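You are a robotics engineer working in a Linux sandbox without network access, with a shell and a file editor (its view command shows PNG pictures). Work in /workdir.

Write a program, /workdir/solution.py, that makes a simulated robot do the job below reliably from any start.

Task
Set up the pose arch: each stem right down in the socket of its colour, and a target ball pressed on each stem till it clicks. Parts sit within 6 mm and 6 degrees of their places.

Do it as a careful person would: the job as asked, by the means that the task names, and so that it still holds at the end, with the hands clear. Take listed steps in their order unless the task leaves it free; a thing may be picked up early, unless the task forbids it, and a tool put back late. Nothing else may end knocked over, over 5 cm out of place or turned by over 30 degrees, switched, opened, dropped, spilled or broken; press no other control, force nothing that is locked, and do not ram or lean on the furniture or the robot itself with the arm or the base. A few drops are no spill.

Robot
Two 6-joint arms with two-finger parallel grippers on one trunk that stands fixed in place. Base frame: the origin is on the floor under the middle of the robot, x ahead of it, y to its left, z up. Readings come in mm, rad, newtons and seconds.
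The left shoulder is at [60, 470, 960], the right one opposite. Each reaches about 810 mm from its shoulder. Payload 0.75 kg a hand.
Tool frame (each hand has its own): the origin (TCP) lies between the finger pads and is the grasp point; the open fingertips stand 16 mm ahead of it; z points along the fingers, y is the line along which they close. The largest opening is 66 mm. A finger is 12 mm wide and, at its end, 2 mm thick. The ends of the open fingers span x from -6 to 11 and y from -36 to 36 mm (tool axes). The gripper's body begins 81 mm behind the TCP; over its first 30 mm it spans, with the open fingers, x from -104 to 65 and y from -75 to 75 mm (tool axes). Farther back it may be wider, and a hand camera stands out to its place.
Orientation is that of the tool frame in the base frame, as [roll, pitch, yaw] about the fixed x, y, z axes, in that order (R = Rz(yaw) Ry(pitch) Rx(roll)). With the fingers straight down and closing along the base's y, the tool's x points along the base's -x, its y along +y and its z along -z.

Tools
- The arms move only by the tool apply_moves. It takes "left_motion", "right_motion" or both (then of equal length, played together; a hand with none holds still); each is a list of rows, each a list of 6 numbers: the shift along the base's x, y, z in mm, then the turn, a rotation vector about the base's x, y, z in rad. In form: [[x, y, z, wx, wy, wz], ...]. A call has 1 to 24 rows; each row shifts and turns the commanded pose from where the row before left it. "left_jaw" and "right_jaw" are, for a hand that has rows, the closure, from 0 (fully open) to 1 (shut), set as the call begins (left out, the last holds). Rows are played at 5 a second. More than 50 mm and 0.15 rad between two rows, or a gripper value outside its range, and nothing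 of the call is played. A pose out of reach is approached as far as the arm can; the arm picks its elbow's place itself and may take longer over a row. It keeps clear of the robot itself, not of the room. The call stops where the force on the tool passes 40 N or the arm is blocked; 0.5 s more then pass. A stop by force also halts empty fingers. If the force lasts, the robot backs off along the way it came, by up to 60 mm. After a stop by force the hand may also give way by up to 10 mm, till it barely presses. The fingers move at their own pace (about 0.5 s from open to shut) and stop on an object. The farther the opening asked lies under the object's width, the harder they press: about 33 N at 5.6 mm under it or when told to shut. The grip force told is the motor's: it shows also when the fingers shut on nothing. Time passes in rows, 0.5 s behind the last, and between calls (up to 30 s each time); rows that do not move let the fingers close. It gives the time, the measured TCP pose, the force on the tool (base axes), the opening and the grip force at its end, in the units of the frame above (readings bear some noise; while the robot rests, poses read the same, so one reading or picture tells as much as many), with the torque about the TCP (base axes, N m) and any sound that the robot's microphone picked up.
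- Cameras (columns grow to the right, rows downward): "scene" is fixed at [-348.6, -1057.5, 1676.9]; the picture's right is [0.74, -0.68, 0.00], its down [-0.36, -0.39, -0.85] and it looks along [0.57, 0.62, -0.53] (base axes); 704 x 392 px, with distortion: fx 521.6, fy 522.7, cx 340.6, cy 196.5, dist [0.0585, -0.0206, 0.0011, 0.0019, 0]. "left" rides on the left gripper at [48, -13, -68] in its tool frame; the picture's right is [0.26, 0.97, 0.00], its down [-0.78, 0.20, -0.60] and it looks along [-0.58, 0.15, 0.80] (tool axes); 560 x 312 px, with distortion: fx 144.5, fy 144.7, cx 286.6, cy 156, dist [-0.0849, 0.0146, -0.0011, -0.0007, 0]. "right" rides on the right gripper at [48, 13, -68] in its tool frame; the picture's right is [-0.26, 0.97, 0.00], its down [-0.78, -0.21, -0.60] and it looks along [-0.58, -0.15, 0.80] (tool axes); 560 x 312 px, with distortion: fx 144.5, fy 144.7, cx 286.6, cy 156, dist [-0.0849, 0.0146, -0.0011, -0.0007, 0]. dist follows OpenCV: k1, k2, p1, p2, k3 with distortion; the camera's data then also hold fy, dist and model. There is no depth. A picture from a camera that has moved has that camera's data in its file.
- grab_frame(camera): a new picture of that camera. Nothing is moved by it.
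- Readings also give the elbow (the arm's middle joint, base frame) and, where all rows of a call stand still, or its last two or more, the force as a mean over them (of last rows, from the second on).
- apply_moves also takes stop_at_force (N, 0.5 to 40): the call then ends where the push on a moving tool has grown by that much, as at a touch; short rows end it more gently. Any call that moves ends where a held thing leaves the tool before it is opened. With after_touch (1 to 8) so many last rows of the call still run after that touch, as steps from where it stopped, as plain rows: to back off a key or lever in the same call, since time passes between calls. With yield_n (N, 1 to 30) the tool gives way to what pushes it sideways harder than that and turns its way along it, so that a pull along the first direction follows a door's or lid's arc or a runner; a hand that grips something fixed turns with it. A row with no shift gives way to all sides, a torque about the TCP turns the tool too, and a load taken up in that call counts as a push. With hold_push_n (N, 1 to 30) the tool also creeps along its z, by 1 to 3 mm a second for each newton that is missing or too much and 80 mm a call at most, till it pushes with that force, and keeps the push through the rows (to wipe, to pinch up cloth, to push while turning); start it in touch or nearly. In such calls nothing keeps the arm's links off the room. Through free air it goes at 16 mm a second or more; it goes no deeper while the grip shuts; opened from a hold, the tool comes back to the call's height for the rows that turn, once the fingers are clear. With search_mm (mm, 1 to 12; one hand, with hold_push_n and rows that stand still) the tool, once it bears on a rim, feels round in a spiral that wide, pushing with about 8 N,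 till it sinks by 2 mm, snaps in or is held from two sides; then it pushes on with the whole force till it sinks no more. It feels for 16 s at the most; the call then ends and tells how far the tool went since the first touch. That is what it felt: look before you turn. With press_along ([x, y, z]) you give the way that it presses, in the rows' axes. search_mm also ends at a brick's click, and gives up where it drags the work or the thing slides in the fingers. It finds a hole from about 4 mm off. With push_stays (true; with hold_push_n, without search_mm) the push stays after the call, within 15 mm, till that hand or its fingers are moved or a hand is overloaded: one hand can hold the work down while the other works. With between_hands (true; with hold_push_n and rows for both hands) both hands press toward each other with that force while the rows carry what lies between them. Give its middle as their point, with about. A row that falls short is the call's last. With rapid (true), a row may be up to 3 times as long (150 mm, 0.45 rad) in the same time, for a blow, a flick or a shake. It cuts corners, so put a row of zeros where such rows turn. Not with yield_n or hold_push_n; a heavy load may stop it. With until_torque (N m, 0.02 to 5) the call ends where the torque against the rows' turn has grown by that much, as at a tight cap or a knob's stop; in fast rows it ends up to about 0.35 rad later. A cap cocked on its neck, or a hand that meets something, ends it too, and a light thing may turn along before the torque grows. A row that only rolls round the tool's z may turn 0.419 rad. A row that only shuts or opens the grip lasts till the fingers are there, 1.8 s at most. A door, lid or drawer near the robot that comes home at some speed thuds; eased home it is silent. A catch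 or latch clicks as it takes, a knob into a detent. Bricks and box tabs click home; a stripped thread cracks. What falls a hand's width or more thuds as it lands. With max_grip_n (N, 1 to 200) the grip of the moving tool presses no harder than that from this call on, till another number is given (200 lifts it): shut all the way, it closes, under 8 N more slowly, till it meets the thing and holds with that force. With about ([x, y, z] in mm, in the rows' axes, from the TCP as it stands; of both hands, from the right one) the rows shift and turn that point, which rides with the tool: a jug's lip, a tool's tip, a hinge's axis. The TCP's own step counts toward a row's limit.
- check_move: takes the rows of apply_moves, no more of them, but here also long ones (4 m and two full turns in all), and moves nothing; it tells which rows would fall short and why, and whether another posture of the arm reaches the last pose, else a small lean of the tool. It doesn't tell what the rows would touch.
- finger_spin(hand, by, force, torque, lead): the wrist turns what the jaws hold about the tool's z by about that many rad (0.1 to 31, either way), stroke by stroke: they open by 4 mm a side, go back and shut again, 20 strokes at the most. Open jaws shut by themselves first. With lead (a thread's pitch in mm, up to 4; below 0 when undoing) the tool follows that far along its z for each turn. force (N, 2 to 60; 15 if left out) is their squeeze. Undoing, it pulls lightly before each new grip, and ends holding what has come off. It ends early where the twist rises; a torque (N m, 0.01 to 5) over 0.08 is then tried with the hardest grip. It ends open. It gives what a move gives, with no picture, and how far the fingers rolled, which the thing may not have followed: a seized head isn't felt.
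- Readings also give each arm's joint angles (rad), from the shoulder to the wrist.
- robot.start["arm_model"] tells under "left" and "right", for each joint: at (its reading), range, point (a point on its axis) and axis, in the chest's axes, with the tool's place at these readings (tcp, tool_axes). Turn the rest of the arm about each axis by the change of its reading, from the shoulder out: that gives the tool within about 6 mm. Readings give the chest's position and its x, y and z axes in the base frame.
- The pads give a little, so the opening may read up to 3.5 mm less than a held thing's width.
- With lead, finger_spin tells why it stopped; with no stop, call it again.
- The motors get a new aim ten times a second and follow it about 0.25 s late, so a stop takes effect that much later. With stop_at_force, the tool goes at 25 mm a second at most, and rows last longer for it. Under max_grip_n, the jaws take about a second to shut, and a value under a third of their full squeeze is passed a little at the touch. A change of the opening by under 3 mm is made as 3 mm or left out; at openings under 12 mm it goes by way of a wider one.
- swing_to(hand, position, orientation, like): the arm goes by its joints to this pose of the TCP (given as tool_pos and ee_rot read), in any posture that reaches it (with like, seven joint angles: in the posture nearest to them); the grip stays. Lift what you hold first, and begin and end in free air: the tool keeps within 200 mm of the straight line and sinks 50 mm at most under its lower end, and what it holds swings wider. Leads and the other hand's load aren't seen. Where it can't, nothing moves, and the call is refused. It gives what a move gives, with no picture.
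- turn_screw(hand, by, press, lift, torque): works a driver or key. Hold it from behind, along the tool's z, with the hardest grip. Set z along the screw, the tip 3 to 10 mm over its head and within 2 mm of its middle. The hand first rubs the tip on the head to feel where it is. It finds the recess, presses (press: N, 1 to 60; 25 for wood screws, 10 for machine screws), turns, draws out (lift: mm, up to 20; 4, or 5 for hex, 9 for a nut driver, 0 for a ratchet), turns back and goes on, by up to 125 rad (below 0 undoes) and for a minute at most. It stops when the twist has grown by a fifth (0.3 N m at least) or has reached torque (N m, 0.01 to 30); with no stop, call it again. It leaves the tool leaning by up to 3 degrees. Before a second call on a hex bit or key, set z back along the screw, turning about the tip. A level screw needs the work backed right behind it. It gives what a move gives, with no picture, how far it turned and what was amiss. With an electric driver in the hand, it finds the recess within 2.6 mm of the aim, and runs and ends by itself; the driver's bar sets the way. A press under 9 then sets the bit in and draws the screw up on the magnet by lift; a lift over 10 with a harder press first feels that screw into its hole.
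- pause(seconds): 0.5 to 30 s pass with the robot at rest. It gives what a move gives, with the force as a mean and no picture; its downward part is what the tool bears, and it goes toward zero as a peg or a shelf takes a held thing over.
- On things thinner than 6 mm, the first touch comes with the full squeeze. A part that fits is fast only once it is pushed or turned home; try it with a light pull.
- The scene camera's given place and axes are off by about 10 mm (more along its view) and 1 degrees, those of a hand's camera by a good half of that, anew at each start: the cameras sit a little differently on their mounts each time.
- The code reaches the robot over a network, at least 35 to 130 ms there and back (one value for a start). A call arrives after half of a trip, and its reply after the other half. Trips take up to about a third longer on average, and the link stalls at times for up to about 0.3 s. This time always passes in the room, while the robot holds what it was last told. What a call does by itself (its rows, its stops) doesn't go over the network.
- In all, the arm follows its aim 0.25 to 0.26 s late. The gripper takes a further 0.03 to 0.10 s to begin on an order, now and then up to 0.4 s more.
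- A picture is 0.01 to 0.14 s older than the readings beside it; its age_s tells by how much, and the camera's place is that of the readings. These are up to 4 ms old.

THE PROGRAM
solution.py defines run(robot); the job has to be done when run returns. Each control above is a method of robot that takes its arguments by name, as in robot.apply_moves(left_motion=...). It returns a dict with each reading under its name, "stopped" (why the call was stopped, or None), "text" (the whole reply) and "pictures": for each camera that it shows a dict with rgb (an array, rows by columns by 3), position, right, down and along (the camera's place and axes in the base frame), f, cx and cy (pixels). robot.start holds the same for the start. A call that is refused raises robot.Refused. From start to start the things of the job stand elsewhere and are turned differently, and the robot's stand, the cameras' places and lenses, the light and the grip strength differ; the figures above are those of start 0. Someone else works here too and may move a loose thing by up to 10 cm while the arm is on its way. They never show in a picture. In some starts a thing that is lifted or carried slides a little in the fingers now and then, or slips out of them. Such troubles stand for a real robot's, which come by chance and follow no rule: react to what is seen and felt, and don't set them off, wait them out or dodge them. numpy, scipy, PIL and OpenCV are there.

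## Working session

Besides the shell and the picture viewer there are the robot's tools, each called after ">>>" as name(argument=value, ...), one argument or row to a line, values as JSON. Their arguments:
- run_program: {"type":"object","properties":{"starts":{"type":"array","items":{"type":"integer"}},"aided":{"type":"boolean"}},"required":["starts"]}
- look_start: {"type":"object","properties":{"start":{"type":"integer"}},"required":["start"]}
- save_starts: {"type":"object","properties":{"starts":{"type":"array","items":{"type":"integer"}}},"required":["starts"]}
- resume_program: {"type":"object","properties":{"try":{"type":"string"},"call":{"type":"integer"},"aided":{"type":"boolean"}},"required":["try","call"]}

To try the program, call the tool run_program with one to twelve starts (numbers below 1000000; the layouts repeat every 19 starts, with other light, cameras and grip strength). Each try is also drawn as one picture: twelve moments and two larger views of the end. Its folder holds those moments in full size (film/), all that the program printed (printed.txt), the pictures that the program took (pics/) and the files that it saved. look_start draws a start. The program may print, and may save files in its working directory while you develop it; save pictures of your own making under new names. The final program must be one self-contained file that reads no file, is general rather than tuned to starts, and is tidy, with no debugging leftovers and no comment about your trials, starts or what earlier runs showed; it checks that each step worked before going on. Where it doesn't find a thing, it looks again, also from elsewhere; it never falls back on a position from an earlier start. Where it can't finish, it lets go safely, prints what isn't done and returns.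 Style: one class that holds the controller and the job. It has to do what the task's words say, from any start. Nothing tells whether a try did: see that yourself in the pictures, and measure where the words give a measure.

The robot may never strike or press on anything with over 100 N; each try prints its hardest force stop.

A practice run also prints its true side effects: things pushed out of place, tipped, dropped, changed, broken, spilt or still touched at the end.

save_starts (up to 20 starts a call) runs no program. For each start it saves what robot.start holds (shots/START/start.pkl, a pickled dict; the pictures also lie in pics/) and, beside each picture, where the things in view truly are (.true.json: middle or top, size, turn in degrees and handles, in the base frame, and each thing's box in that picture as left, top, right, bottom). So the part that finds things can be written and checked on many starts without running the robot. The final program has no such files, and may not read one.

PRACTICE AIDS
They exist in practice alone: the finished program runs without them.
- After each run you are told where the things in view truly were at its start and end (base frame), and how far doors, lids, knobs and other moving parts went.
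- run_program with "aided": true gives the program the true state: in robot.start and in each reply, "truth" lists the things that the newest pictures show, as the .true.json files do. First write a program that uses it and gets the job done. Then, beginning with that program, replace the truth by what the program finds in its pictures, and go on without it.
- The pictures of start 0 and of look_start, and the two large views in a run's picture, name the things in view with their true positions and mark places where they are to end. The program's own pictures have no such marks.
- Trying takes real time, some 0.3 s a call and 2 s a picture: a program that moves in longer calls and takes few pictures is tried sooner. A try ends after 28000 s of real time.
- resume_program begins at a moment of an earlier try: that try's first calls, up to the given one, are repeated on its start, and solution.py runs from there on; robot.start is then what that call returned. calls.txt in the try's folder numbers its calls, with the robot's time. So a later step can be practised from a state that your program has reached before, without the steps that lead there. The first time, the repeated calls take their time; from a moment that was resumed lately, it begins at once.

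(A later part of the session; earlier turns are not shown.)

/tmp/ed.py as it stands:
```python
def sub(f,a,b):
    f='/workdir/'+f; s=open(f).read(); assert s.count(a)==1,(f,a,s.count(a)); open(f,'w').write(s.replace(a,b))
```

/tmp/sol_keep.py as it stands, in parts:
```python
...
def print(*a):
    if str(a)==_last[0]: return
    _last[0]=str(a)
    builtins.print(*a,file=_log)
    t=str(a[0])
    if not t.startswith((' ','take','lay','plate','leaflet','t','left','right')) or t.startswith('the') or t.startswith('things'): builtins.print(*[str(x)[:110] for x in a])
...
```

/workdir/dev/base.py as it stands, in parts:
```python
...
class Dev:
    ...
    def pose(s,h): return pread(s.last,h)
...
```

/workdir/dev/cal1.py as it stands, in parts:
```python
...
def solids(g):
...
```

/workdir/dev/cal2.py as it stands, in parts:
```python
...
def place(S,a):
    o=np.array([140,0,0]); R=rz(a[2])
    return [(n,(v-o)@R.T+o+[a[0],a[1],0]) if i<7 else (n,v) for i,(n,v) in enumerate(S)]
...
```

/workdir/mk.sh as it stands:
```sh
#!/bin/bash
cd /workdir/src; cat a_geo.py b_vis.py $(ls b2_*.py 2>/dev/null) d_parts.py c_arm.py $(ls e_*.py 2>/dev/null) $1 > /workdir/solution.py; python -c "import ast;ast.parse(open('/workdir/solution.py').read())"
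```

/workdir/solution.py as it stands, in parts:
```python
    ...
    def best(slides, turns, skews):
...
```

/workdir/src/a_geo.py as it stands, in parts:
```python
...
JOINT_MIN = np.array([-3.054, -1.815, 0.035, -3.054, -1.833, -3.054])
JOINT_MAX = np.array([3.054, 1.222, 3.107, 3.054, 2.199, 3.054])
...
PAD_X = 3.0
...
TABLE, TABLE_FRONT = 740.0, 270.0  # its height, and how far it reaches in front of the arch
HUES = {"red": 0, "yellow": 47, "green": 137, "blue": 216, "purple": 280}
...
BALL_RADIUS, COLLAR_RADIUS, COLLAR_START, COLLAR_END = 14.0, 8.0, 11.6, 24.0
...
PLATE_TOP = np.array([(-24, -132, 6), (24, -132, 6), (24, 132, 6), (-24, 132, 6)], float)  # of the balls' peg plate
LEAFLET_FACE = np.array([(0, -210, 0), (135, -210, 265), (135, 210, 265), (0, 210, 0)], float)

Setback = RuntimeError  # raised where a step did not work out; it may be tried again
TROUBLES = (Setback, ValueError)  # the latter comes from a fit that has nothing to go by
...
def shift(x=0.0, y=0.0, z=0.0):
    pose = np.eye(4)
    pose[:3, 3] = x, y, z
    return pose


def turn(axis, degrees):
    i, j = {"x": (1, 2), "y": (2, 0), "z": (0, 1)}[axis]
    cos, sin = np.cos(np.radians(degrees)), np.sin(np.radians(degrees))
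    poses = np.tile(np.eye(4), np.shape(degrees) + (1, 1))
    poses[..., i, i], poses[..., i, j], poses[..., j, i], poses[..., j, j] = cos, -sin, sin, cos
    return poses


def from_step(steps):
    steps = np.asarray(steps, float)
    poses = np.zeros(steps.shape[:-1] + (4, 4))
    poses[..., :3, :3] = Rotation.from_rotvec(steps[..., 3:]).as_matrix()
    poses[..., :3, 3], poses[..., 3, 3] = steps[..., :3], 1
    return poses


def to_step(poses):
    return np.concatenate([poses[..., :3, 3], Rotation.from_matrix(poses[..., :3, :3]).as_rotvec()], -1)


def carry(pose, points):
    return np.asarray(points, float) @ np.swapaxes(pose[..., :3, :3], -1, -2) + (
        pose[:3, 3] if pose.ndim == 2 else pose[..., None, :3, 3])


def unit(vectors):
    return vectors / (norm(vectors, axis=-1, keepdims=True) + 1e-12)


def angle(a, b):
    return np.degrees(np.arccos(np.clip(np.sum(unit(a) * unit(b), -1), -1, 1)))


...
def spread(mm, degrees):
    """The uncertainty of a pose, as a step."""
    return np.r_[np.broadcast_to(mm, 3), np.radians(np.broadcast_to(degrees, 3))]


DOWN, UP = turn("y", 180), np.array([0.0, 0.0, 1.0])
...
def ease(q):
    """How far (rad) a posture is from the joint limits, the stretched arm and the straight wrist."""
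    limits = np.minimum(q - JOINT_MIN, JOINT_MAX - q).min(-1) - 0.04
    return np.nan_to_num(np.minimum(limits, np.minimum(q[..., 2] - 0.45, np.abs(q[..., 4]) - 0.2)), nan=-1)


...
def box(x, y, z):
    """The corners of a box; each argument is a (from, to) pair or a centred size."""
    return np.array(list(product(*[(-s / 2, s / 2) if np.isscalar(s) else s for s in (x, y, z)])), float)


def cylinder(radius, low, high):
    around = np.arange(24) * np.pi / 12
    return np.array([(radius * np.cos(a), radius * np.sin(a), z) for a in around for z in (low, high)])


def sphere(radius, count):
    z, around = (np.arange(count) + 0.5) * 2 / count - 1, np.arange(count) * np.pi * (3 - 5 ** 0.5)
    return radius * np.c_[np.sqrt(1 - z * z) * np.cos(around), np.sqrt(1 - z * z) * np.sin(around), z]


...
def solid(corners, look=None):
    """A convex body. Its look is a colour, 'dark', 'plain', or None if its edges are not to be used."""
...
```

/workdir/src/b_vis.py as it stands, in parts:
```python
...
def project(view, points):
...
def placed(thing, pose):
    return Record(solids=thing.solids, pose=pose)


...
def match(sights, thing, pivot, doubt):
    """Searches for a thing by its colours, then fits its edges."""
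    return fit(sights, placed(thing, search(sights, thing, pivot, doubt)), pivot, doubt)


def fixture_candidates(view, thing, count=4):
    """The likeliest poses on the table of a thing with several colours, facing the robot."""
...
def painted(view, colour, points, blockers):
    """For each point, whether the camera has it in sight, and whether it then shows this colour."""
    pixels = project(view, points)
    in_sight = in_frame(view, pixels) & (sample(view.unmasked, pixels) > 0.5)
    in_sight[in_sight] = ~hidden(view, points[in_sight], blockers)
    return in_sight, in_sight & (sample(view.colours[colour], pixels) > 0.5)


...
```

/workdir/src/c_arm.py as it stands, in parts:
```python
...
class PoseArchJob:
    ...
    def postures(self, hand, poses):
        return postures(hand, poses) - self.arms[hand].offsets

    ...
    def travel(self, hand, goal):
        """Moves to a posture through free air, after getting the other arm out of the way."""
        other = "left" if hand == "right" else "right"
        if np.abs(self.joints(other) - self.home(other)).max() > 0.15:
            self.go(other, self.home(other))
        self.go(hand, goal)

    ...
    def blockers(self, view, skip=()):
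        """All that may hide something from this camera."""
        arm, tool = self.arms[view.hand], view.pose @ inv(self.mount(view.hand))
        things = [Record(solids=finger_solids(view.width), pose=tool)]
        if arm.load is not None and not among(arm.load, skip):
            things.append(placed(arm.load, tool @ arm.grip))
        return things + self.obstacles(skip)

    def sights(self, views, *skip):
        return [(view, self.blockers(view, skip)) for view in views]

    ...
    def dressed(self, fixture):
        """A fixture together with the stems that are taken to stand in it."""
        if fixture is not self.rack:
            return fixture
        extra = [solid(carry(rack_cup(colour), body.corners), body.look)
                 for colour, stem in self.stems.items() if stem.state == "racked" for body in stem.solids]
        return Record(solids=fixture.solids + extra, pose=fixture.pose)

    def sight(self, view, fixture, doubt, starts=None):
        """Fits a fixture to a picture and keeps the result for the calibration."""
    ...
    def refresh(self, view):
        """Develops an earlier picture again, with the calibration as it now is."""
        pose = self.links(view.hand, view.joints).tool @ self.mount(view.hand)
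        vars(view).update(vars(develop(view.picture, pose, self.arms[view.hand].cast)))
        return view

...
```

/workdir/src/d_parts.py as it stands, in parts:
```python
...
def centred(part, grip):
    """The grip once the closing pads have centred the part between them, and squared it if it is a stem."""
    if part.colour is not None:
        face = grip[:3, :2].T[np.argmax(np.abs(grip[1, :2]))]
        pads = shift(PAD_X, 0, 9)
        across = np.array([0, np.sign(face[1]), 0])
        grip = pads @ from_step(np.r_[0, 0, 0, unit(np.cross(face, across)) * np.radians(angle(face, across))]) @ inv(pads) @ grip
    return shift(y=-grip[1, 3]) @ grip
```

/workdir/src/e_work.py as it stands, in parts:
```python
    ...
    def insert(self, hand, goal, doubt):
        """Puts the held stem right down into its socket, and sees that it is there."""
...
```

```bash
cd /workdir; cat src/c_arm.py
```

```text
# -------------------------------------------------------------------------------- the job

class PoseArchJob:
    """Drives both arms and sets up the arch."""

    BACK, RAISE = 45.0, 46.0  # how far a hand stands back from a part, and how far it lifts it

    def __init__(self, robot):
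        self.robot, self.reading = robot, robot.start
        self.arms = {}
        for hand in SIDES:
            picture, camera = robot.start["pictures"][hand], np.eye(4)
            camera[:3, :3] = Rotation.from_matrix(np.c_[picture["right"], picture["down"], picture["along"]]).as_matrix()
            camera[:3, 3] = picture["position"]
            self.arms[hand] = Record(aim=self.read_pose(hand), offsets=np.zeros(6), bias=np.zeros((2, 6)),
                                     mount=inv(self.read_pose(hand)) @ camera, mount_step=np.zeros(6),
                                     cast=colour_cast([picture]), synced=False, load=None, grip=None)
        self.table = TABLE
        self.arch = Record(solids=arch_solids(), pose=None)
        self.rack = Record(solids=rack_solids(), pose=None)
        self.platform = Record(solids=[solid(box((-400, 190), 1600, (0, 835)))], pose=np.eye(4))
        self.plate = Record(solids=[solid(np.vstack([PLATE_TOP, PLATE_TOP * (1, 1, 0)]), "plain")], pose=None)
        self.leaflet = Record(solids=[solid(np.vstack([box((-10, 210), 440, (0,)), box((130, 210), 440, (275,))]))], pose=None)
        self.stems = {colour: new_stem(colour) for colour in STEM_LENGTH}
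        self.balls = []
        self.sightings = []
        self.snaps = self.balls_gone = self.setbacks = 0
        self.last_seen = None
        self.random = np.random.default_rng(0)

    # --- the state of the arms

    def read_pose(self, hand):
        pose = shift(*self.reading[hand + "_tool_pos"])
        pose[:3, :3] = Rotation.from_euler("xyz", self.reading[hand + "_ee_rot"]).as_matrix()
        return pose

    def joints(self, hand):
        signs = (-1, 1, 1, -1, 1, -1) if hand == "left" else 1
        return nearest_posture(hand, self.read_pose(hand), np.delete(self.reading[hand + "_joint angles"], 2) * signs)

    def links(self, hand, q):
        return links(hand, q + self.arms[hand].offsets)

    def postures(self, hand, poses):
        return postures(hand, poses) - self.arms[hand].offsets

    def tool(self, hand):
        """Where the tool truly is."""
        return self.links(hand, self.joints(hand)).tool

    def width(self, hand):
        return self.reading[hand + "_width"]

    def holds_well(self, hand):
        return abs(self.width(hand) - self.arms[hand].load.thickness) < 3

    def bears(self, hand):
        """Whether the hand rests on something; friction alone doesn't read as this much force upward."""
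        return self.reading[hand + "_contact_force"][2] > 9

    def carried(self, hand):
        """The pose of the hand's load."""
        return self.tool(hand) @ self.arms[hand].grip

    def obstacles(self, skip=()):
        things = [self.platform, self.arch, self.rack, self.plate, self.leaflet, *self.stems.values(), *self.balls]
        held = [arm.load for arm in self.arms.values()]
        return [thing for thing in things if thing.pose is not None and not among(thing, [*skip, *held])]

    def room(self, hand, q, width, skip=(), table=True):
        """The clearance of the arm and its load in each posture, from everything but the skipped things."""
        arm, load = self.links(hand, q), self.arms[hand].load
        points, needs = hand_points(width)
        if load is not None and not among(load, skip):
            points = np.vstack([points, carry(self.arms[hand].grip, load.hull)])
            needs = np.r_[needs, np.zeros(len(load.hull))]
        behind = carry(arm.tool, [0, 0, -130] * np.ones((1, 3)))[:, 0]
        limbs = np.r_[np.linspace(arm.points[:, 2], arm.points[:, 3], 8), np.linspace(arm.points[:, 3], behind, 3)]
        points = np.concatenate([carry(arm.tool, points), limbs.swapaxes(0, 1)], 1)
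        free = points[..., 2].ravel() - self.table + (0 if table else 10)
        for thing in self.obstacles(skip):
            local = carry(inv(thing.pose), points.reshape(-1, 3))
            for body in thing.solids:
                free = np.minimum(free, distances(local, body, 80))
        return (free.reshape(len(q), -1) - np.r_[needs, np.full(len(limbs), 50)]).min(1)

    # --- moving

    def order(self, side, aim, control, **arguments):
        """Calls a control that takes the commanded pose of this side's hand to the aim."""
        arm = self.arms[side]
        try:
            self.reading = control(**arguments)
        except self.robot.Refused as refusal:
            raise Setback("the %s arm refused: %s" % (side, refusal))
        self.snaps += any(line.startswith("heard") and ("snap" in line or "click" in line)
                          for line in self.reading["text"].splitlines())
        arm.aim = aim
        if self.reading["stopped"]:  # The commanded pose is then known only roughly, till the next swing.
            arm.aim, arm.synced = self.read_pose(side), False
            raise Setback("the %s arm %s" % (side, self.reading["stopped"]))

    def play(self, hand, aims, **options):
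        """Sends commanded poses, one a row."""
        arm = self.arms[hand]
        for first in range(0, len(aims), 24):
            poses = np.concatenate([[arm.aim], aims[first:first + 24]])
            rows = np.c_[np.diff(poses[:, :3, 3], axis=0), to_step(poses[1:] @ inv(poses[:-1]))[:, 3:]]
            self.order(hand, poses[-1], self.robot.apply_moves, **{hand + "_motion": rows.tolist()}, **options)

    def lead(self, hand, q, ways):
        """How far the command has to be ahead of joints that go these ways (1, -1, or 0 to stay)."""
        load, (back, forth) = weight(hand, q), self.arms[hand].bias
        return (ways * (JOINT_PLAY + JOINT_PLAY_LOADED * np.abs(load) + (forth - back) / 2)
                - JOINT_SAG * load + (forth + back) / 2)

    def follow(self, hand, path, force=None):
        """Takes the joints through these postures, one a row, making up for their sag and friction.

        With a force (a vector, N) the command also leads by what it takes to push so at the pads.
        """
        start, path = self.joints(hand), np.array([*path, path[-1]])
        ways, way, last = [], np.zeros(6), start
        for q in path:
            moves = np.abs(q - last) * JOINT_LEVER > 0.2
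            way, last = np.where(moves, np.sign(q - last), way), np.where(moves, q, last)
            ways.append(way)
        command = path + self.lead(hand, path, np.array(ways))
        if force is not None:
            arm = self.links(hand, path)
            levers = np.cross(arm.axes, carry(arm.tool, [[PAD_X, 0, 9]]) - arm.points) / 1000
            command += np.clip(levers @ force / JOINT_STIFFNESS, -JOINT_LEAD, JOINT_LEAD)
        self.play(hand, self.in_rows(hand, links(hand, np.clip(command, JOINT_MIN + 0.01, JOINT_MAX - 0.01)).tool))
        q = self.joints(hand)
        if force is None and self.arms[hand].synced and not self.bears(hand) and np.abs(q - path[-1]).max() < 0.04:
            for row, direction in enumerate((-1, 1)):
                moved = (way == direction) & ((q - start) * direction > 0.002)
                self.arms[hand].bias[row] += moved * (path[-1] - q) * (0.5, 0.5, 0.3, 0.2, 0.2, 0.2)

    def in_rows(self, hand, aims):
        """The same aims, with more in between wherever one row would be too long."""
        rows = [self.arms[hand].aim]
        for aim in aims:
            last = rows[-1]
            step = to_step(inv(last) @ aim)
            count = int(max(norm(step[:3]) / 49, norm(step[3:]) / 0.148)) + 1
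            rows += [last @ from_step(step * k / count) for k in range(1, count)] + [aim]
        return np.array(rows[1:])

    def between(self, hand, start, end, mm=35.0):
        """Postures from start to end by the joints, slow at both ends."""
        tools = self.links(hand, np.linspace(start, end, 9)).tool
        steps = to_step(inv(tools[:-1]) @ tools[1:])
        count = 8 * max(norm(steps[:, :3], axis=1).max() / mm, norm(steps[:, 3:], axis=1).max() / 0.12)
        pace = np.ones(int(max(count, np.abs(end - start).max() / 0.16)) + 2)
        pace[[0, -1]] = 0.4
        return start + np.outer(np.cumsum(pace) / pace.sum(), end - start)

    def safety(self, hand, stops):
        """How clear a way through these postures is: 12 or more is ample, under 0 is too tight."""
        path = np.vstack([stops[0]] + [self.between(hand, a, b, 15) for a, b in zip(stops, stops[1:])])
        room = self.room(hand, path, self.width(hand))
        gone = np.r_[0, np.cumsum(np.abs(np.diff(path, axis=0)) @ JOINT_LEVER)]
        wanted = np.minimum(22, np.minimum(room[0] + 0.1 * gone, room[-1] + 0.1 * (gone[-1] - gone)) - 2)
        margin, least = 12 + (room - wanted).min(), min(room[0], room[-1], 6) - 1
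        return margin if margin >= 12 else min(margin, 11 * (room.min() - least))

    def route(self, hand, goal):
        """The postures of a way to the goal that keeps clear of everything known."""
        start, shoulder = self.joints(hand), np.array([0, 1, 0, 0, 0, 0])
        detours = [[start - up * shoulder] * (up > 0) + [goal - down * shoulder] * (down > 0)
                   for up, down in sorted(product((0, 0.15, 0.3, 0.55), repeat=2), key=sum)]
        detours += [[start - 0.3 * shoulder, self.home(hand), goal - 0.3 * shoulder]]
        best, safety = None, -np.inf
        for detour in detours:
            found = self.safety(hand, [start, *detour, goal])
            if found >= 12:
                return [*detour, goal]
            if found > safety:
                best, safety = detour, found
        if safety < 4:  # Bend the best of these ways at random.
            best = np.array([start, *best, goal])
            for _ in range(200):
                bent = best + self.random.normal(0, 0.2, best.shape) * self.random.integers(0, 2, (len(best), 1))
                bent = np.clip(bent, JOINT_MIN + (0.1, 0.1, 0.45, 0.1, 0.1, 0.1), JOINT_MAX - 0.1)
                found = self.safety(hand, [start, *bent, goal])
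                if found > safety:
                    best, safety = bent, found
                if safety > 8:
                    break
        if safety < 0:
            raise Setback("the %s arm has no clear way" % hand)
        return [*best, goal]

    def swing(self, hand, q):
        """Goes by the joints, which alone can take the wrist through its straight position."""
        pose = links(hand, q + self.lead(hand, q[None], 0)[0]).tool
        signs = (-1, 1, 1, -1, 1, -1) if hand == "left" else 1
        self.order(hand, pose, self.robot.swing_to, hand=hand, position=pose[:3, 3].tolist(),
                   orientation=Rotation.from_matrix(pose[:3, :3]).as_euler("xyz").tolist(),
                   like=np.insert(q * signs, 2, 0).tolist())
        self.arms[hand].synced = True

    def travel(self, hand, goal):
        """Moves to a posture through free air, after getting the other arm out of the way."""
        other = "left" if hand == "right" else "right"
        if np.abs(self.joints(other) - self.home(other)).max() > 0.15:
            self.go(other, self.home(other))
        self.go(hand, goal)

    def go(self, hand, goal):
        stops = [self.joints(hand), *self.route(hand, goal)]
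        path = np.vstack([self.between(hand, a, b) for a, b in zip(stops, stops[1:])])
        straight = np.abs(path[:, 4]) < 0.18
        for stretch in np.split(np.arange(len(path)), np.flatnonzero(np.diff(straight)) + 1):
            if straight[stretch[0]]:
                for row in [*stretch[3::4], min(stretch[-1] + 1, len(path) - 1)]:
                    self.swing(hand, path[row])
            else:
                self.follow(hand, path[stretch])
        try:  # Rows that fall short near the trunk shift the commanded pose untold; a swing sets it anew.
            self.swing(hand, goal)
        except Setback:
            if not self.arms[hand].synced or np.abs(self.joints(hand) - goal).max() > 0.15:
                raise

    def home(self, hand):
        return postures(hand, shift(340, 520 * SIDES[hand], 1040) @ DOWN)[0]

    def line(self, hand, pose, mm=12.0):
        """The postures on a straight line from here to a true pose of the tool."""
        here, q, path = self.tool(hand), self.joints(hand), []
        step = to_step(inv(here) @ pose)
        count = int(max(norm(step[:3]) / mm, norm(step[3:]) / 0.08)) + 1
        for k in range(1, count + 1):
            both = self.postures(hand, here @ from_step(step * k / count))
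            nearer = both[np.argmin(np.abs(both - q).sum(1))]
            if ease(nearer) < -0.12 or min(*nearer - JOINT_MIN, *JOINT_MAX - nearer) < 0 or np.abs(nearer - q).max() > 0.6:
                raise Setback("the %s arm can't follow the line" % hand)
            q = nearer
            path.append(q)
        return path

    def move(self, hand, pose, within=None, mm=12.0):
        """Moves the tool in a straight line; with within (mm), corrects it till it is that close or touches down."""
        self.follow(hand, self.line(hand, pose, mm))
        for attempt in range(8 if within else 0):
            error = to_step(inv(self.tool(hand)) @ pose)
            if norm(error[:3]) + 30 * norm(error[3:]) < within * (1 + 0.15 * attempt) or self.bears(hand):
                break
            self.follow(hand, self.line(hand, pose))

    def bring(self, hand, pose, **how):
        """Moves the load in a straight line to a pose."""
        self.move(hand, pose @ inv(self.arms[hand].grip), **how)

    def jaws(self, hand, width):
        """Opens or shuts the fingers with the arm at rest."""
        q = self.joints(hand)[None]
        rest = links(hand, q + self.lead(hand, q, 0)).tool
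        self.play(hand, self.in_rows(hand, np.repeat(rest, 4, 0)), **{hand + "_jaw": 1 - width / WIDEST})

    # --- looking

    def look(self, hand):
        picture = self.robot.grab_frame(camera=hand)["pictures"][hand]
        view = develop(picture, self.tool(hand) @ self.mount(hand), self.arms[hand].cast)
        view.hand, view.joints, view.width, view.picture = hand, self.joints(hand), self.width(hand), picture
        view.unmasked = mask_out(view, [Record(solids=finger_solids(view.width), pose=self.tool(hand))])
        return view

    def look_from_sides(self, hand, tool):
        """Pictures from either side of a pose of the tool, as far out as there is room."""
        views = []
        for side in (1, -1):
            for sideways in (32, 18):
                try:
                    path = self.line(hand, tool @ shift(y=side * sideways))
                except Setback:
                    continue
                if self.room(hand, np.array(path), self.width(hand)).min() > 4:
                    self.follow(hand, path)
                    views.append(self.look(hand))
                    break
        return views

    def mount(self, hand):
        return from_step(self.arms[hand].mount_step) @ self.arms[hand].mount

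    def blockers(self, view, skip=()):
        """All that may hide something from this camera."""
        arm, tool = self.arms[view.hand], view.pose @ inv(self.mount(view.hand))
        things = [Record(solids=finger_solids(view.width), pose=tool)]
        if arm.load is not None and not among(arm.load, skip):
            things.append(placed(arm.load, tool @ arm.grip))
        return things + self.obstacles(skip)

    def sights(self, views, *skip):
        return [(view, self.blockers(view, skip)) for view in views]

    def viewpoint(self, hand, point, distance, toward=(0, 0, -1), spin=None):
        """A clear posture whose camera has the point above the fingertips, looking about this way."""
        ahead = self.mount(hand)[:3, 3] + distance * unit(np.array([-0.12, 0, 1]))
        turns = np.array([turn("z", heading) @ turn("y", -tilt) @ turn("z", roll - heading) @ DOWN
                          for heading in range(0, 360, 20) for tilt in (0, 15, 30, 45, 60, 75) for roll in range(0, 360, 30)])
        tools = shift(*point) @ turns @ shift(*-ahead)
        q = self.postures(hand, tools)
        merit = (np.minimum(ease(q), 0.2) - np.radians(angle(tools[:, :3, 2], np.array(toward, float)))[:, None]
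                 - 0.15 * np.abs(q - self.joints(hand)).sum(2))
        if spin is not None:
            merit -= np.radians(angle(tools[:, :3, 0], np.array(spin, float)))[:, None]
        q = q[ease(q) > 0][np.argsort(-merit[ease(q) > 0])]
        for first in range(0, min(len(q), 300), 20):
            clear = self.room(hand, q[first:first + 20], self.width(hand)) > 22
            if clear.any():
                return q[first + np.argmax(clear)]
        return None

    # --- calibration

    def calibrate_mount(self, hand, views):
        """Finds how the camera sits on the hand from the outline of the open fingers; tells if that worked."""
        arm = self.arms[hand]
        images = [view.picture["rgb"] / np.percentile(view.picture["rgb"], 80) for view in views]
        arm.cast = colour_cast([view.picture for view in views])
        view = develop({**views[0].picture, "rgb": 75 * (np.max(images, 0) + np.mean(images, 0))}, arm.mount, arm.cast)
        fingers, tips, fits = Record(solids=finger_solids(views[0].width), pose=np.eye(4)), shift(z=5), []
        for depth in (0, -12, 12):
            start = search([(view, [])], placed(fingers, shift(-0.5 * depth, 0, depth)), tips, spread(6, 0.3))
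            fits.append(fit([(view, [])], placed(fingers, shift(*start[:3, 3])), tips, spread(5, 0.25)))
        best = max(fits, key=lambda found: found.share)
        if best.share > 0.7:
            arm.mount = inv(best.pose) @ arm.mount
        return best.share > 0.7

    def dressed(self, fixture):
        """A fixture together with the stems that are taken to stand in it."""
        if fixture is not self.rack:
            return fixture
        extra = [solid(carry(rack_cup(colour), body.corners), body.look)
                 for colour, stem in self.stems.items() if stem.state == "racked" for body in stem.solids]
        return Record(solids=fixture.solids + extra, pose=fixture.pose)

    def sight(self, view, fixture, doubt, starts=None):
        """Fits a fixture to a picture and keeps the result for the calibration."""
        model = self.dressed(fixture)
        racked = [stem for stem in self.stems.values() if stem.state == "racked"] * (fixture is self.rack)
        fits = [match(self.sights([view], fixture, *racked), placed(model, pose), view.pose, doubt)
                for pose in ([fixture.pose] if starts is None else starts)]
        best = max(fits, key=lambda found: found.share, default=None)
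        if best is None or best.share < 0.5 or best.count < 50:
            return None
        covariance = inv(best.information + np.diag(spread(30, 10) ** -2.0)) + np.diag(spread(0.7, 0.2) ** 2)
        self.sightings.append(Record(hand=view.hand, joints=view.joints, fixture=fixture, seen=inv(view.pose) @ best.pose,
                                     weights=np.linalg.cholesky(inv(covariance)).T))
        if fixture.pose is None:
            fixture.pose = best.pose
        return best

    def adjust(self):
        """Finds the joint offsets, camera mounts and fixture poses that explain all sightings best."""
        fixtures = [fixture for fixture in (self.arch, self.rack, self.plate) if fixture.pose is not None]
        doubt = np.r_[np.tile(np.r_[np.radians([1, 1, 1, 3, 3, 3]), spread(0.3, 0.4)], 2), 5]

        def unpack(x):
            for k, arm in enumerate(self.arms.values()):
                arm.offsets, arm.mount_step = x[12 * k:12 * k + 6], x[12 * k + 6:12 * k + 12]
            self.table = TABLE + x[24]
            for fixture, (px, py, yaw) in zip(fixtures, x[25:].reshape(-1, 3)):
                fixture.pose = shift(px, py, self.table) @ turn("z", yaw)

        def errors(x):
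            unpack(x)
            parts = [x[:25] / doubt]
            for hand in SIDES:
                these = [s for s in self.sightings if s.hand == hand]
                if these:
                    cameras = self.links(hand, np.array([s.joints for s in these])).tool @ self.mount(hand)
                    steps = to_step(inv(cameras) @ [s.fixture.pose for s in these] @ inv([s.seen for s in these]))
                    parts.append((np.array([s.weights for s in these]) @ steps[..., None]).ravel())
            return np.concatenate(parts)

        start = np.concatenate([*(np.r_[arm.offsets, arm.mount_step] for arm in self.arms.values()), [self.table - TABLE],
                                *([*f.pose[:2, 3], np.degrees(to_step(f.pose)[5])] for f in fixtures)])
        scale = np.r_[doubt, np.ones(3 * len(fixtures))]
        unpack(least_squares(errors, start, loss="soft_l1", f_scale=2, x_scale=scale, max_nfev=20).x)
        for colour, stem in self.stems.items():
            if stem.state == "racked" and self.rack.pose is not None:
                stem.pose = self.rack.pose @ rack_cup(colour)

    def refresh(self, view):
        """Develops an earlier picture again, with the calibration as it now is."""
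        pose = self.links(view.hand, view.joints).tool @ self.mount(view.hand)
        vars(view).update(vars(develop(view.picture, pose, self.arms[view.hand].cast)))
        return view

    def find_leaflet(self, views):
        poses = np.array([self.arch.pose @ shift(x, y) @ turn("z", yaw) for x in range(70, 240, 10)
                          for y in range(-200, 201, 15) for yaw in range(-28, 29, 4)])
        self.leaflet.pose = best_placement(views, poses, LEAFLET_FACE, lambda view: view.colours["pale"])[0]
        print("leaflet", to_step(inv(self.arch.pose) @ self.leaflet.pose) * S6)  # DBG

    def find_plate(self, view):
        poses = np.array([self.arch.pose @ shift(x, y) @ turn("z", yaw) for x in range(-200, -79, 5)
                          for y in range(-360, -199, 5) for yaw in (-8, -4, 0, 4, 8)])
        pose, merit = best_placement([view], poses, PLATE_TOP, lambda view: -view.grey)
        if merit > 0.22:
            self.sight(view, self.plate, spread(4, 1.5), [pose])
        print("plate", to_step(inv(self.arch.pose) @ pose) * S6, merit)  # DBG

    def get_bearings(self, hand):
        """Looks from one group of stations after another till the hand has seen the fixtures. Gives the pictures."""
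        side, views = SIDES[hand], []
        for stations in STATIONS:
            for x, y, z, tilt, yaw in stations:
                self.travel(hand, postures(hand, shift(x, side * y, z) @ turn("z", side * yaw) @ turn("y", -tilt) @ DOWN)[0])
                views.append(self.look(hand))
            if self.calibrate_mount(hand, views):
                for view, fixture in product(views[-len(stations):], (self.arch, self.rack)):
                    self.sight(self.refresh(view), fixture, spread(8, 2.5), fixture_candidates(view, self.dressed(fixture)))
            if self.arch.pose is not None and self.rack.pose is not None and sum(s.hand == hand for s in self.sightings) > 1:
                self.adjust()
                return views
        raise Setback("the %s camera doesn't show the arch and the rack" % hand)

    def survey(self):
        """Finds what stands on the table, and calibrates both arms on the things that are screwed down."""
        for hand in SIDES:
            self.go(hand, self.home(hand))
        views = []
        for hand, side in SIDES.items():
            views += self.get_bearings(hand)
            if self.leaflet.pose is None:
                self.find_leaflet([self.refresh(view) for view in views])
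            for toward, spin in (((1, -side, -1.2), (0, 0, -1)), ((1, 0.3 * side, -1), (0, 0, -1)), ((0.3, -side, -1.5), (-1, 0, 0))):
                posture = self.viewpoint(hand, carry(self.arch.pose, [0, 50 * side, 60]), 230, toward, spin)
                if posture is not None:
                    self.travel(hand, posture)
                    views.append(self.look(hand))
                    for fixture in (self.arch, self.rack):
                        self.sight(views[-1], fixture, spread(4, 1.5))
                    self.adjust()
        self.find_leaflet([self.refresh(view) for view in views])
        self.last_seen = carry(self.arch.pose, [-100, -250, 0])
        for view in self.sweep(self.last_seen, 6):
            self.find_plate(view)
            self.adjust()
            self.notice_balls(self.refresh(view))
```

```bash
cd /workdir; cat src/e_find.py src/z_final.py src/z_dev.py
```

```text
    # --- finding loose parts

    def nearer_hand(self, point):
        return "left" if point[1] > self.arch.pose[1, 3] + 30 else "right"

    def look_at(self, point, distance, toward):
        """A picture of a point, taken about this way; none if no hand gets there."""
        for hand in sorted(SIDES, key=lambda hand: hand != self.nearer_hand(point)):
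            posture = self.viewpoint(hand, point, distance, toward)
            if posture is not None and self.arms[hand].load is None:
                self.travel(hand, posture)
                return [self.look(hand)]
        return []

    def sweep(self, near, count):
        """Yields up to so many pictures of the table, from one place after another, beginning near a point."""
        points = [carry(self.arch.pose, (x, y, BALL_RADIUS)) for x in (-190, -20) for y in range(-420, 451, 145)]
        points.sort(key=lambda point: norm(point - near))
        for toward, point in list(product(((0, 0, -1), (0.7, 0, -1)), points))[:count]:
            yield from self.look_at(point, 250, toward)

    def circle(self, point, distance):
        """Pictures of a point from three sides."""
        return [view for toward in ((0.45, 0.5, -1), (0.45, -0.5, -1), (-0.45, 0, -1))
                for view in self.look_at(point, distance, toward)]

    def notice_balls(self, view):
        """Notes the balls in a picture that aren't known yet, and tells if there are any."""
        eye, before = view.pose[:3, 3], len(self.balls)
        for place, merit in ball_candidates(view, self.table, self.blockers(view, self.balls)):
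            known = [norm(np.cross(ball.pose[:3, 3] - eye, unit(place - eye))) for ball in self.balls if ball.state != "held"]
            if merit > 0.72 and min(known, default=np.inf) > BALL_RADIUS and angle(eye - place, UP) < 55:
                self.balls.append(new_ball(place))
                print("  noticed", carry(inv(self.arch.pose), place), merit)  # DBG
        return len(self.balls) > before

    def orient(self, ball, view, centre):
        """Adds what a picture shows of a resting ball's collar to what is known of it, and gives its axis."""
        ball.evidence = ball.evidence + collar_evidence(view, centre, WAYS)
        lowest = centre[2] - self.table + COLLAR_END * WAYS[:, 2] - COLLAR_RADIUS * norm(WAYS[:, :2], axis=1)
        lying, standing = (np.exp(-0.5 * ((angle(WAYS, -UP) - tilt) / 4) ** 2) for tilt in (BALL_TILT, 0))
        resting = 4 * (lying + standing * (centre[2] > self.table + 21)) - np.abs(lowest - np.clip(lowest, -3, 12))
        return -likeliest(WAYS, ball.evidence + resting)

    def examine(self, ball):
        """Sees just how a ball lies; forgets it if it isn't there."""
        views = self.circle(ball.pose[:3, 3], 140)
        centre = locate_sphere(views, ball.pose[:3, 3], (6, 6, 6))
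        showing = [view for view in views if roundness(view, centre[None])[0] > 0.3]
        twins = [other for other in self.balls if other.state == "loose" and norm(other.pose[:3, 3] - centre) < 20]
        if len(showing) < 2 or twins:
            self.lose(ball)
        else:
            ball.evidence, ball.state = 0.0, "loose"
            for view in showing:
                ball.pose = pointing(centre, self.orient(ball, view, locate_sphere([view], centre, (1, 1, 1))))
            print("  examined", carry(inv(self.arch.pose), centre), "tilt", angle(ball.pose[:3, 2], UP).round(), "yaw", np.degrees(np.arctan2(-ball.pose[1, 2], -ball.pose[0, 2])).round(), len(showing), ball.evidence.max().round(1))  # DBG
        for view in views:
            self.notice_balls(view)

    def lose(self, part):
        """Notes that a part isn't at its known pose any more."""
        print("  lost", part.name, carry(inv(self.arch.pose), part.pose[:3, 3]))  # DBG
        self.last_seen, part.pose, part.state = carry(part.pose, part.hull.mean(0)), None, "lost"
        self.balls = [ball for ball in self.balls if ball is not part]

    def find_balls(self):
        """Makes sure of how the loose balls lie, and looks for those that are missing."""
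        views, bare = self.sweep(self.last_seen, 28), sum(not stem.crowned for stem in self.stems.values())
        while True:
            glimpsed = [ball for ball in self.balls if ball.state == "glimpsed"]
            if glimpsed:
                self.examine(glimpsed[0])
            elif len(self.balls) >= bare - self.balls_gone:
                return
            elif (view := next(views, None)) is None:
                self.balls_gone = bare - len(self.balls)
            else:
                self.notice_balls(view)

    def spot_stem(self, views, stem):
        """The resting pose that best lays a stem on its colour in these pictures; None if they don't show it."""
        socket = Record(solids=[solid(carry(socket_mouth(stem.colour), box(28, 28, (-46, 2))))], pose=self.arch.pose)
        length, layers, poses = STEM_LENGTH[stem.colour] - PIN_LENGTH, [], np.zeros((0, 4, 4))
        for view in views:
            # The colour says little in front of things that have it too, and its lack little where things may hide it.
            says, denies = (0.2 + 0.8 * mask_out(view, things) for things in (
                [socket, self.leaflet], self.obstacles([self.platform, self.leaflet, stem])))
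            layers.append(view.unmasked * np.where(view.colours[stem.colour] > 0.5, says, -denies))
            pixels = np.argwhere(layers[-1] > 0.5)[:, ::-1]
            if len(pixels) > 20:
                poses = np.vstack([poses, resting_poses(view, pixels, length, self.table)])
        if len(poses) == 0:
            return None
        points, merit, most = carry(poses, box(7, 7, np.linspace(2, length - 2, 9))), 0, 0
        for view, layer in zip(views, layers):
            pixels = project(view, points)
            says = sample(layer, pixels) * in_frame(view, pixels)
            size = np.minimum(norm(np.ptp(pixels, axis=1), axis=1), 150)
            merit, most = merit + size * says.mean(1), most + size * np.maximum(np.abs(says).mean(1), 0.5)
        best = np.argmax(merit * (1 + 0.1 * (np.abs(poses[:, 2, 2]) < 0.001)))
        print("  spot", stem.name, len(views), (merit[best] / most[best]).round(2), merit[best].round(), carry(inv(self.arch.pose) @ poses[best], [(0, 0, 0), (0, 0, length)]).ravel())  # DBG
        return poses[best] if merit[best] > max(0.5 * most[best], 12) else None

    def fit_stem(self, views, stem, spotted):
        """Fits a spotted stem to the pictures, with its pin at the end whose middle shows no colour."""
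        shoulder, flat = STEM_LENGTH[stem.colour] - PIN_LENGTH, abs(spotted[2, 2]) < 0.001
        middle, fits = spotted @ shift(z=shoulder / 2), []
        for way, roll in product((0, 180), (0,) if flat else (0, 45)):
            found = match(self.sights(views, stem), placed(stem, middle @ turn("x", way) @ turn("z", roll) @ shift(z=-shoulder / 2)),
                          middle, spread((1, 3, 5), (4, 1, 1)) if flat else spread((3, 3, 5), (5, 5, 15)))
            pin, body = carry(found.pose, np.outer(shoulder + np.arange(1, 4), UP)), Record(solids=stem.solids[:1], pose=found.pose)
            coloured = sum(painted(view, stem.colour, pin, [body])[1].sum() for view in views)
            fits.append((found.share + 0.3 * found.met[1] / (found.seen[1] + 5) - 0.03 * coloured, found))
            print("  fit", way, roll, found.met, found.seen, coloured, round(fits[-1][0], 2))  # DBG
        return max(fits, key=lambda pair: pair[0])[1]

    def find_stem(self, stem):
        """Looks all over the table for a stem that has gone from its place."""
        for view in self.sweep(self.last_seen, 28):
            views, spotted = [view], self.spot_stem([view], stem)
            if spotted is not None:
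                views += self.circle(carry(spotted, stem.spine[5]), 190)
                spotted = self.spot_stem(views, stem)
            if spotted is not None:
                for end, inward in ((0, 1), (10, -1)):
                    views += self.look_at(carry(spotted, stem.spine[end]), 140, inward * spotted[:3, 2] - 1.01 * UP)
                found = self.fit_stem(views, stem, spotted)
                if found.share > 0.5:
                    return self.settle(stem, found.pose)

    def rested(self, part, pose):
        """The same pose, raised if the part would reach into the table."""
        return shift(z=max(0, self.table - carry(pose, part.hull)[:, 2].min())) @ pose

    def settle(self, stem, pose):
        """Notes where a stem has come to rest."""
        home = self.socket(stem.colour).pose
        foot, top = carry(inv(home) @ pose, [(0, 0, 0), (0, 0, 60)])
        stem.pose, stem.state = self.rested(stem, pose), "loose"
        if foot[2] < 4 and norm(foot[:2]) < 6 and norm(top[:2]) < 6:
            sag = from_step(np.r_[0, 0, 0, np.radians(STEM_LEAN) * unit(np.cross(home[2, :3], UP))])
            stem.pose, stem.state = home @ shift(z=SOCKET_DEPTH / 2) @ sag @ shift(z=-SOCKET_DEPTH / 2), "seated"

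    def locate(self, views, part):
        """Where pictures show a part that should be about at its known pose; None if it isn't there."""
        if part.colour is None:
            centre = locate_sphere(views, part.pose[:3, 3], (4, 4, len(views)))
            axes = [self.orient(part, view, centre) for view in views]
            shown = np.mean([roundness(view, centre[None]) for view in views])
            return pointing(centre, axes[-1]) if shown > 0.3 else None
        if part.state == "racked":
            found = self.sight(views[0], self.rack, spread(2.5, 0.8))
            pose = part.pose if found is None else found.pose @ rack_cup(part.colour)
            in_sight, shown = painted(views[0], part.colour, carry(pose, part.spine[:-2]), self.blockers(views[0], [part]))
            return pose if 2 * shown.sum() >= in_sight.sum() else None
        pivot = shift(*carry(part.pose, part.spine.mean(0)))
        found = match(self.sights(views, part), part, pivot, spread((5, 5, len(views)), (1, 1, 8)))
        print("  locate", found.met, found.seen)  # DBG
        return found.pose if found.share > 0.5 and found.count > 15 else None

    def inspect(self, stem):
        """Looks whether a stem still stands right down in its socket."""
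        socket = self.socket(stem.colour)
        views = self.look_at(carry(stem.pose, stem.spine[7]), 190, (1, 0, -0.8))
        if views:
            arch = match(self.sights(views, self.arch), self.arch, socket.mouth, spread(4, 1))
            seat = arch.pose @ inv(self.arch.pose) @ stem.pose
            found = match(self.sights(views, stem), placed(stem, seat), seat, spread((0.5, 0.5, 6), 1.5))
            print("  inspect", stem.name, arch.share, found.met, found.seen, to_step(inv(seat) @ found.pose) * S6)  # DBG
            self.settle(stem, stem.pose @ inv(seat) @ found.pose)
            if found.met[0] < 0.3 * found.seen[0]:
                self.lose(stem)


def run(robot):
    PoseArchJob(robot).run()

import sys,pickle,time,builtins; sys.path.insert(0,'/workdir/dev')
import devjob
S6=np.array([1,1,1,57.3,57.3,57.3])
_log=open('log.txt','w',buffering=1)
_last=[None]
def print(*a):
    if str(a)==_last[0]: return
    _last[0]=str(a)
    builtins.print(*a,file=_log)
    t=str(a[0])
    if not t.startswith((' ','take','lay','plate','leaflet','t','left','right')) or t.startswith('the') or t.startswith('things'): builtins.print(*a)
devjob.print=print
def run(robot):
    J=devjob.wrap(PoseArchJob,globals())(robot)
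    try: J.run()
    finally:
        J.save()
        L=open('log.txt').read().split('\n')
        builtins.print('pecks',[int(l.split()[4]) for l in L if 'PECK' in l and ' in ' in l],'misses',sum('PECK' in l and ' miss ' in l for l in L),'takes',sum(l.startswith('take') for l in L),'slid',sum('SLID' in l for l in L))
```

```bash
cd /workdir; for f in src/a_geo.py src/b_vis.py src/b2_ball.py src/d_parts.py src/c_arm.py src/e_*.py; do grep -v "# DBG" $f | awk -v f=$f 'length>120 {print f": "$0}'; done
```

```text
src/a_geo.py:     return [solid(sphere(BALL_RADIUS, 400), "plain"), solid(cylinder(COLLAR_RADIUS, -COLLAR_END, -COLLAR_START), "plain")]
src/b_vis.py:             for colour in sorted(set(marks.looks) & set(view.colours)) for these in [(marks.looks == colour) & marks.rim]]
src/b_vis.py:             total -= np.linalg.solve(information + np.diag(doubt ** -2.0), slope.T @ (weights * error) + total / doubt ** 2)
src/b_vis.py:     layers = {colour: cv2.GaussianBlur(cv2.dilate(layer, np.ones((3, 3))), (0, 0), 2) for colour, layer in view.colours.items()}
src/b_vis.py:         pixels = project(view, carry(poses, np.array([border + margin * inward, border - margin * inward]).reshape(-1, 3)))
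src/d_parts.py:         grip = pads @ from_step(np.r_[0, 0, 0, unit(np.cross(face, across)) * np.radians(angle(face, across))]) @ inv(pads) @ grip
src/c_arm.py:             camera[:3, :3] = Rotation.from_matrix(np.c_[picture["right"], picture["down"], picture["along"]]).as_matrix()
src/c_arm.py:         self.leaflet = Record(solids=[solid(np.vstack([box((-10, 210), 440, (0,)), box((130, 210), 440, (275,))]))], pose=None)
src/c_arm.py:             if ease(nearer) < -0.12 or min(*nearer - JOINT_MIN, *JOINT_MAX - nearer) < 0 or np.abs(nearer - q).max() > 0.6:
src/c_arm.py:                           for heading in range(0, 360, 20) for tilt in (0, 15, 30, 45, 60, 75) for roll in range(0, 360, 30)])
src/c_arm.py:         self.sightings.append(Record(hand=view.hand, joints=view.joints, fixture=fixture, seen=inv(view.pose) @ best.pose,
src/c_arm.py:         start = np.concatenate([*(np.r_[arm.offsets, arm.mount_step] for arm in self.arms.values()), [self.table - TABLE],
src/c_arm.py:                 self.travel(hand, postures(hand, shift(x, side * y, z) @ turn("z", side * yaw) @ turn("y", -tilt) @ DOWN)[0])
src/c_arm.py:                     self.sight(self.refresh(view), fixture, spread(8, 2.5), fixture_candidates(view, self.dressed(fixture)))
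src/c_arm.py:             if self.arch.pose is not None and self.rack.pose is not None and sum(s.hand == hand for s in self.sightings) > 1:
src/c_arm.py:             for toward, spin in (((1, -side, -1.2), (0, 0, -1)), ((1, 0.3 * side, -1), (0, 0, -1)), ((0.3, -side, -1.5), (-1, 0, 0))):
src/e_find.py:             known = [norm(np.cross(ball.pose[:3, 3] - eye, unit(place - eye))) for ball in self.balls if ball.state != "held"]
src/e_find.py:             found = match(self.sights(views, stem), placed(stem, middle @ turn("x", way) @ turn("z", roll) @ shift(z=-shoulder / 2)),
src/e_find.py:             pin, body = carry(found.pose, np.outer(shoulder + np.arange(1, 4), UP)), Record(solids=stem.solids[:1], pose=found.pose)
src/e_find.py:             in_sight, shown = painted(views[0], part.colour, carry(pose, part.spine[:-2]), self.blockers(views[0], [part]))
src/e_work.py:         chance = sum(share / (long * wide) * np.exp(-0.5 * (((along + 0.5) / long) ** 2 + (across / wide) ** 2) / doubt ** 2)
src/e_work.py:             landed = spot - drift + next(place for place in places if place[2] < max(height, goal.depth - 1.5) + 0.5) * (1, 1, 0)
```

```bash
cd /workdir; cat > /tmp/e3.py <<'EOF'
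import sys; sys.path.insert(0,'/tmp')
from ed import sub
sub('src/a_geo.py','''    return [solid(sphere(BALL_RADIUS, 400), "plain"), solid(cylinder(COLLAR_RADIUS, -COLLAR_END, -COLLAR_START), "plain")]''',
'''    return [solid(sphere(BALL_RADIUS, 400), "plain"),
            solid(cylinder(COLLAR_RADIUS, -COLLAR_END, -COLLAR_START), "plain")]''')
sub('src/b_vis.py','''            for colour in sorted(set(marks.looks) & set(view.colours)) for these in [(marks.looks == colour) & marks.rim]]''',
'''            for colour in sorted(set(marks.looks) & set(view.colours))
            for these in [(marks.looks == colour) & marks.rim]]''')
sub('src/b_vis.py','''            total -= np.linalg.solve(information + np.diag(doubt ** -2.0), slope.T @ (weights * error) + total / doubt ** 2)''',
'''            gradient = slope.T @ (weights * error) + total / doubt ** 2
            total -= np.linalg.solve(information + np.diag(doubt ** -2.0), gradient)''')
sub('src/b_vis.py','''    layers = {colour: cv2.GaussianBlur(cv2.dilate(layer, np.ones((3, 3))), (0, 0), 2) for colour, layer in view.colours.items()}''',
'''    layers = {colour: cv2.GaussianBlur(cv2.dilate(view.colours[colour], np.ones((3, 3))), (0, 0), 2) for colour in HUES}''')
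sub('src/b_vis.py','''        pixels = project(view, carry(poses, np.array([border + margin * inward, border - margin * inward]).reshape(-1, 3)))''',
'''        points = np.array([border + margin * inward, border - margin * inward]).reshape(-1, 3)
        pixels = project(view, carry(poses, points))''')
sub('src/d_parts.py','''        pads = shift(PAD_X, 0, 9)
        across = np.array([0, np.sign(face[1]), 0])
        grip = pads @ from_step(np.r_[0, 0, 0, unit(np.cross(face, across)) * np.radians(angle(face, across))]) @ inv(pads) @ grip''',
'''        pads, across = shift(PAD_X, 0, 9), np.array([0, np.sign(face[1]), 0])
        squaring = from_step(np.r_[0, 0, 0, unit(np.cross(face, across)) * np.radians(angle(face, across))])
        grip = pads @ squaring @ inv(pads) @ grip''')
sub('src/c_arm.py','''            picture, camera = robot.start["pictures"][hand], np.eye(4)
            camera[:3, :3] = Rotation.from_matrix(np.c_[picture["right"], picture["down"], picture["along"]]).as_matrix()
            camera[:3, 3] = picture["position"]
''','''            picture = robot.start["pictures"][hand]
            camera, axes = shift(*picture["position"]), np.c_[picture["right"], picture["down"], picture["along"]]
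            camera[:3, :3] = Rotation.from_matrix(axes).as_matrix()
''')
sub('src/c_arm.py','''        self.leaflet = Record(solids=[solid(np.vstack([box((-10, 210), 440, (0,)), box((130, 210), 440, (275,))]))], pose=None)''',
'''        self.leaflet = Record(solids=[solid(LEAFLET_SPACE)], pose=None)''')
sub('src/a_geo.py','''LEAFLET_FACE = np.array([(0, -210, 0), (135, -210, 265), (135, 210, 265), (0, 210, 0)], float)
''','''LEAFLET_FACE = np.array([(0, -210, 0), (135, -210, 265), (135, 210, 265), (0, 210, 0)], float)
LEAFLET_SPACE = np.array([(x, y, z) for x, z in ((-10, 0), (210, 0), (130, 275), (210, 275)) for y in (-220.0, 220.0)])
''')
sub('src/c_arm.py','''            if ease(nearer) < -0.12 or min(*nearer - JOINT_MIN, *JOINT_MAX - nearer) < 0 or np.abs(nearer - q).max() > 0.6:''',
'''            within_limits = ease(nearer) >= -0.12 and min(*nearer - JOINT_MIN, *JOINT_MAX - nearer) >= 0
            if not within_limits or np.abs(nearer - q).max() > 0.6:''')
sub('src/c_arm.py','''                          for heading in range(0, 360, 20) for tilt in (0, 15, 30, 45, 60, 75) for roll in range(0, 360, 30)])''',
'''                          for heading, tilt, roll in product(range(0, 360, 20), range(0, 76, 15), range(0, 360, 30))])''')
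sub('src/c_arm.py','''        self.sightings.append(Record(hand=view.hand, joints=view.joints, fixture=fixture, seen=inv(view.pose) @ best.pose,
                                     weights=np.linalg.cholesky(inv(covariance)).T))''',
'''        self.sightings.append(Record(hand=view.hand, joints=view.joints, fixture=fixture,
                                     seen=inv(view.pose) @ best.pose, weights=np.linalg.cholesky(inv(covariance)).T))''')
sub('src/c_arm.py','''        start = np.concatenate([*(np.r_[arm.offsets, arm.mount_step] for arm in self.arms.values()), [self.table - TABLE],
                                *([*f.pose[:2, 3], np.degrees(to_step(f.pose)[5])] for f in fixtures)])''',
'''        start = np.concatenate([*(np.r_[arm.offsets, arm.mount_step] for arm in self.arms.values()),
                                [self.table - TABLE],
                                *([*f.pose[:2, 3], np.degrees(to_step(f.pose)[5])] for f in fixtures)])''')
sub('src/c_arm.py','''                self.travel(hand, postures(hand, shift(x, side * y, z) @ turn("z", side * yaw) @ turn("y", -tilt) @ DOWN)[0])''',
'''                tool = shift(x, side * y, z) @ turn("z", side * yaw) @ turn("y", -tilt) @ DOWN
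                self.travel(hand, postures(hand, tool)[0])''')
sub('src/c_arm.py','''                    self.sight(self.refresh(view), fixture, spread(8, 2.5), fixture_candidates(view, self.dressed(fixture)))
            if self.arch.pose is not None and self.rack.pose is not None and sum(s.hand == hand for s in self.sightings) > 1:''',
'''                    candidates = fixture_candidates(self.refresh(view), self.dressed(fixture))
                    self.sight(view, fixture, spread(8, 2.5), candidates)
            sightings = sum(sighting.hand == hand for sighting in self.sightings)
            if self.arch.pose is not None and self.rack.pose is not None and sightings > 1:''')
sub('src/c_arm.py','''            for toward, spin in (((1, -side, -1.2), (0, 0, -1)), ((1, 0.3 * side, -1), (0, 0, -1)), ((0.3, -side, -1.5), (-1, 0, 0))):''',
'''            for toward, spin in (((1, -side, -1.2), -UP), ((1, 0.3 * side, -1), -UP), ((0.3, -side, -1.5), (-1, 0, 0))):''')
sub('src/e_find.py','''            known = [norm(np.cross(ball.pose[:3, 3] - eye, unit(place - eye))) for ball in self.balls if ball.state != "held"]''',
'''            known = [norm(np.cross(ball.pose[:3, 3] - eye, unit(place - eye)))
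                     for ball in self.balls if ball.state != "held"]''')
sub('src/e_find.py','''            found = match(self.sights(views, stem), placed(stem, middle @ turn("x", way) @ turn("z", roll) @ shift(z=-shoulder / 2)),
                          middle, spread((1, 3, 5), (4, 1, 1)) if flat else spread((3, 3, 5), (5, 5, 15)))
            pin, body = carry(found.pose, np.outer(shoulder + np.arange(1, 4), UP)), Record(solids=stem.solids[:1], pose=found.pose)
''','''            start = middle @ turn("x", way) @ turn("z", roll) @ shift(z=-shoulder / 2)
            found = match(self.sights(views, stem), placed(stem, start), middle,
                          spread((1, 3, 5), (4, 1, 1)) if flat else spread((3, 3, 5), (5, 5, 15)))
            pin = carry(found.pose, np.outer(shoulder + np.arange(1, 4), UP))
            body = Record(solids=stem.solids[:1], pose=found.pose)
''')
sub('src/e_find.py','''            in_sight, shown = painted(views[0], part.colour, carry(pose, part.spine[:-2]), self.blockers(views[0], [part]))''',
'''            spine = carry(pose, part.spine[:-2])
            in_sight, shown = painted(views[0], part.colour, spine, self.blockers(views[0], [part]))''')
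sub('src/e_work.py','''        chance = sum(share / (long * wide) * np.exp(-0.5 * (((along + 0.5) / long) ** 2 + (across / wide) ** 2) / doubt ** 2)
''','''        chance = sum(share / (long * wide) * np.exp(-0.5 * (np.hypot((along + 0.5) / long, across / wide) / doubt) ** 2)
''')
sub('src/e_work.py','''            landed = spot - drift + next(place for place in places if place[2] < max(height, goal.depth - 1.5) + 0.5) * (1, 1, 0)
''','''            at_rim = next(place for place in places if place[2] < max(height, goal.depth - 1.5) + 0.5)
            landed = spot - drift + at_rim * (1, 1, 0)
''')
EOF
python /tmp/e3.py; ./final.sh; awk 'length>120 {print NR": "length}' solution.py; python -m pyflakes solution.py 2>&1 | head; python - <<'EOF'
import ast,re
s=open('/workdir/solution.py').read()
t=ast.parse(s)
names=[n.name for n in ast.walk(t) if isinstance(n,ast.FunctionDef)]
consts=[x.id for n in t.body if isinstance(n,ast.Assign) for tt in n.targets for x in ast.walk(tt) if isinstance(x,ast.Name)]
for n in names+consts:
    if len(re.findall(r'\b'+n+r'\b',s))<2: print('unused',n)
EOF
```

```text
1758 solution.py
0
python3.13: No module named pyflakes
unused __init__
```

```bash
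cd /workdir; ./mk.sh z_dev.py
```

```text
(no output)
```

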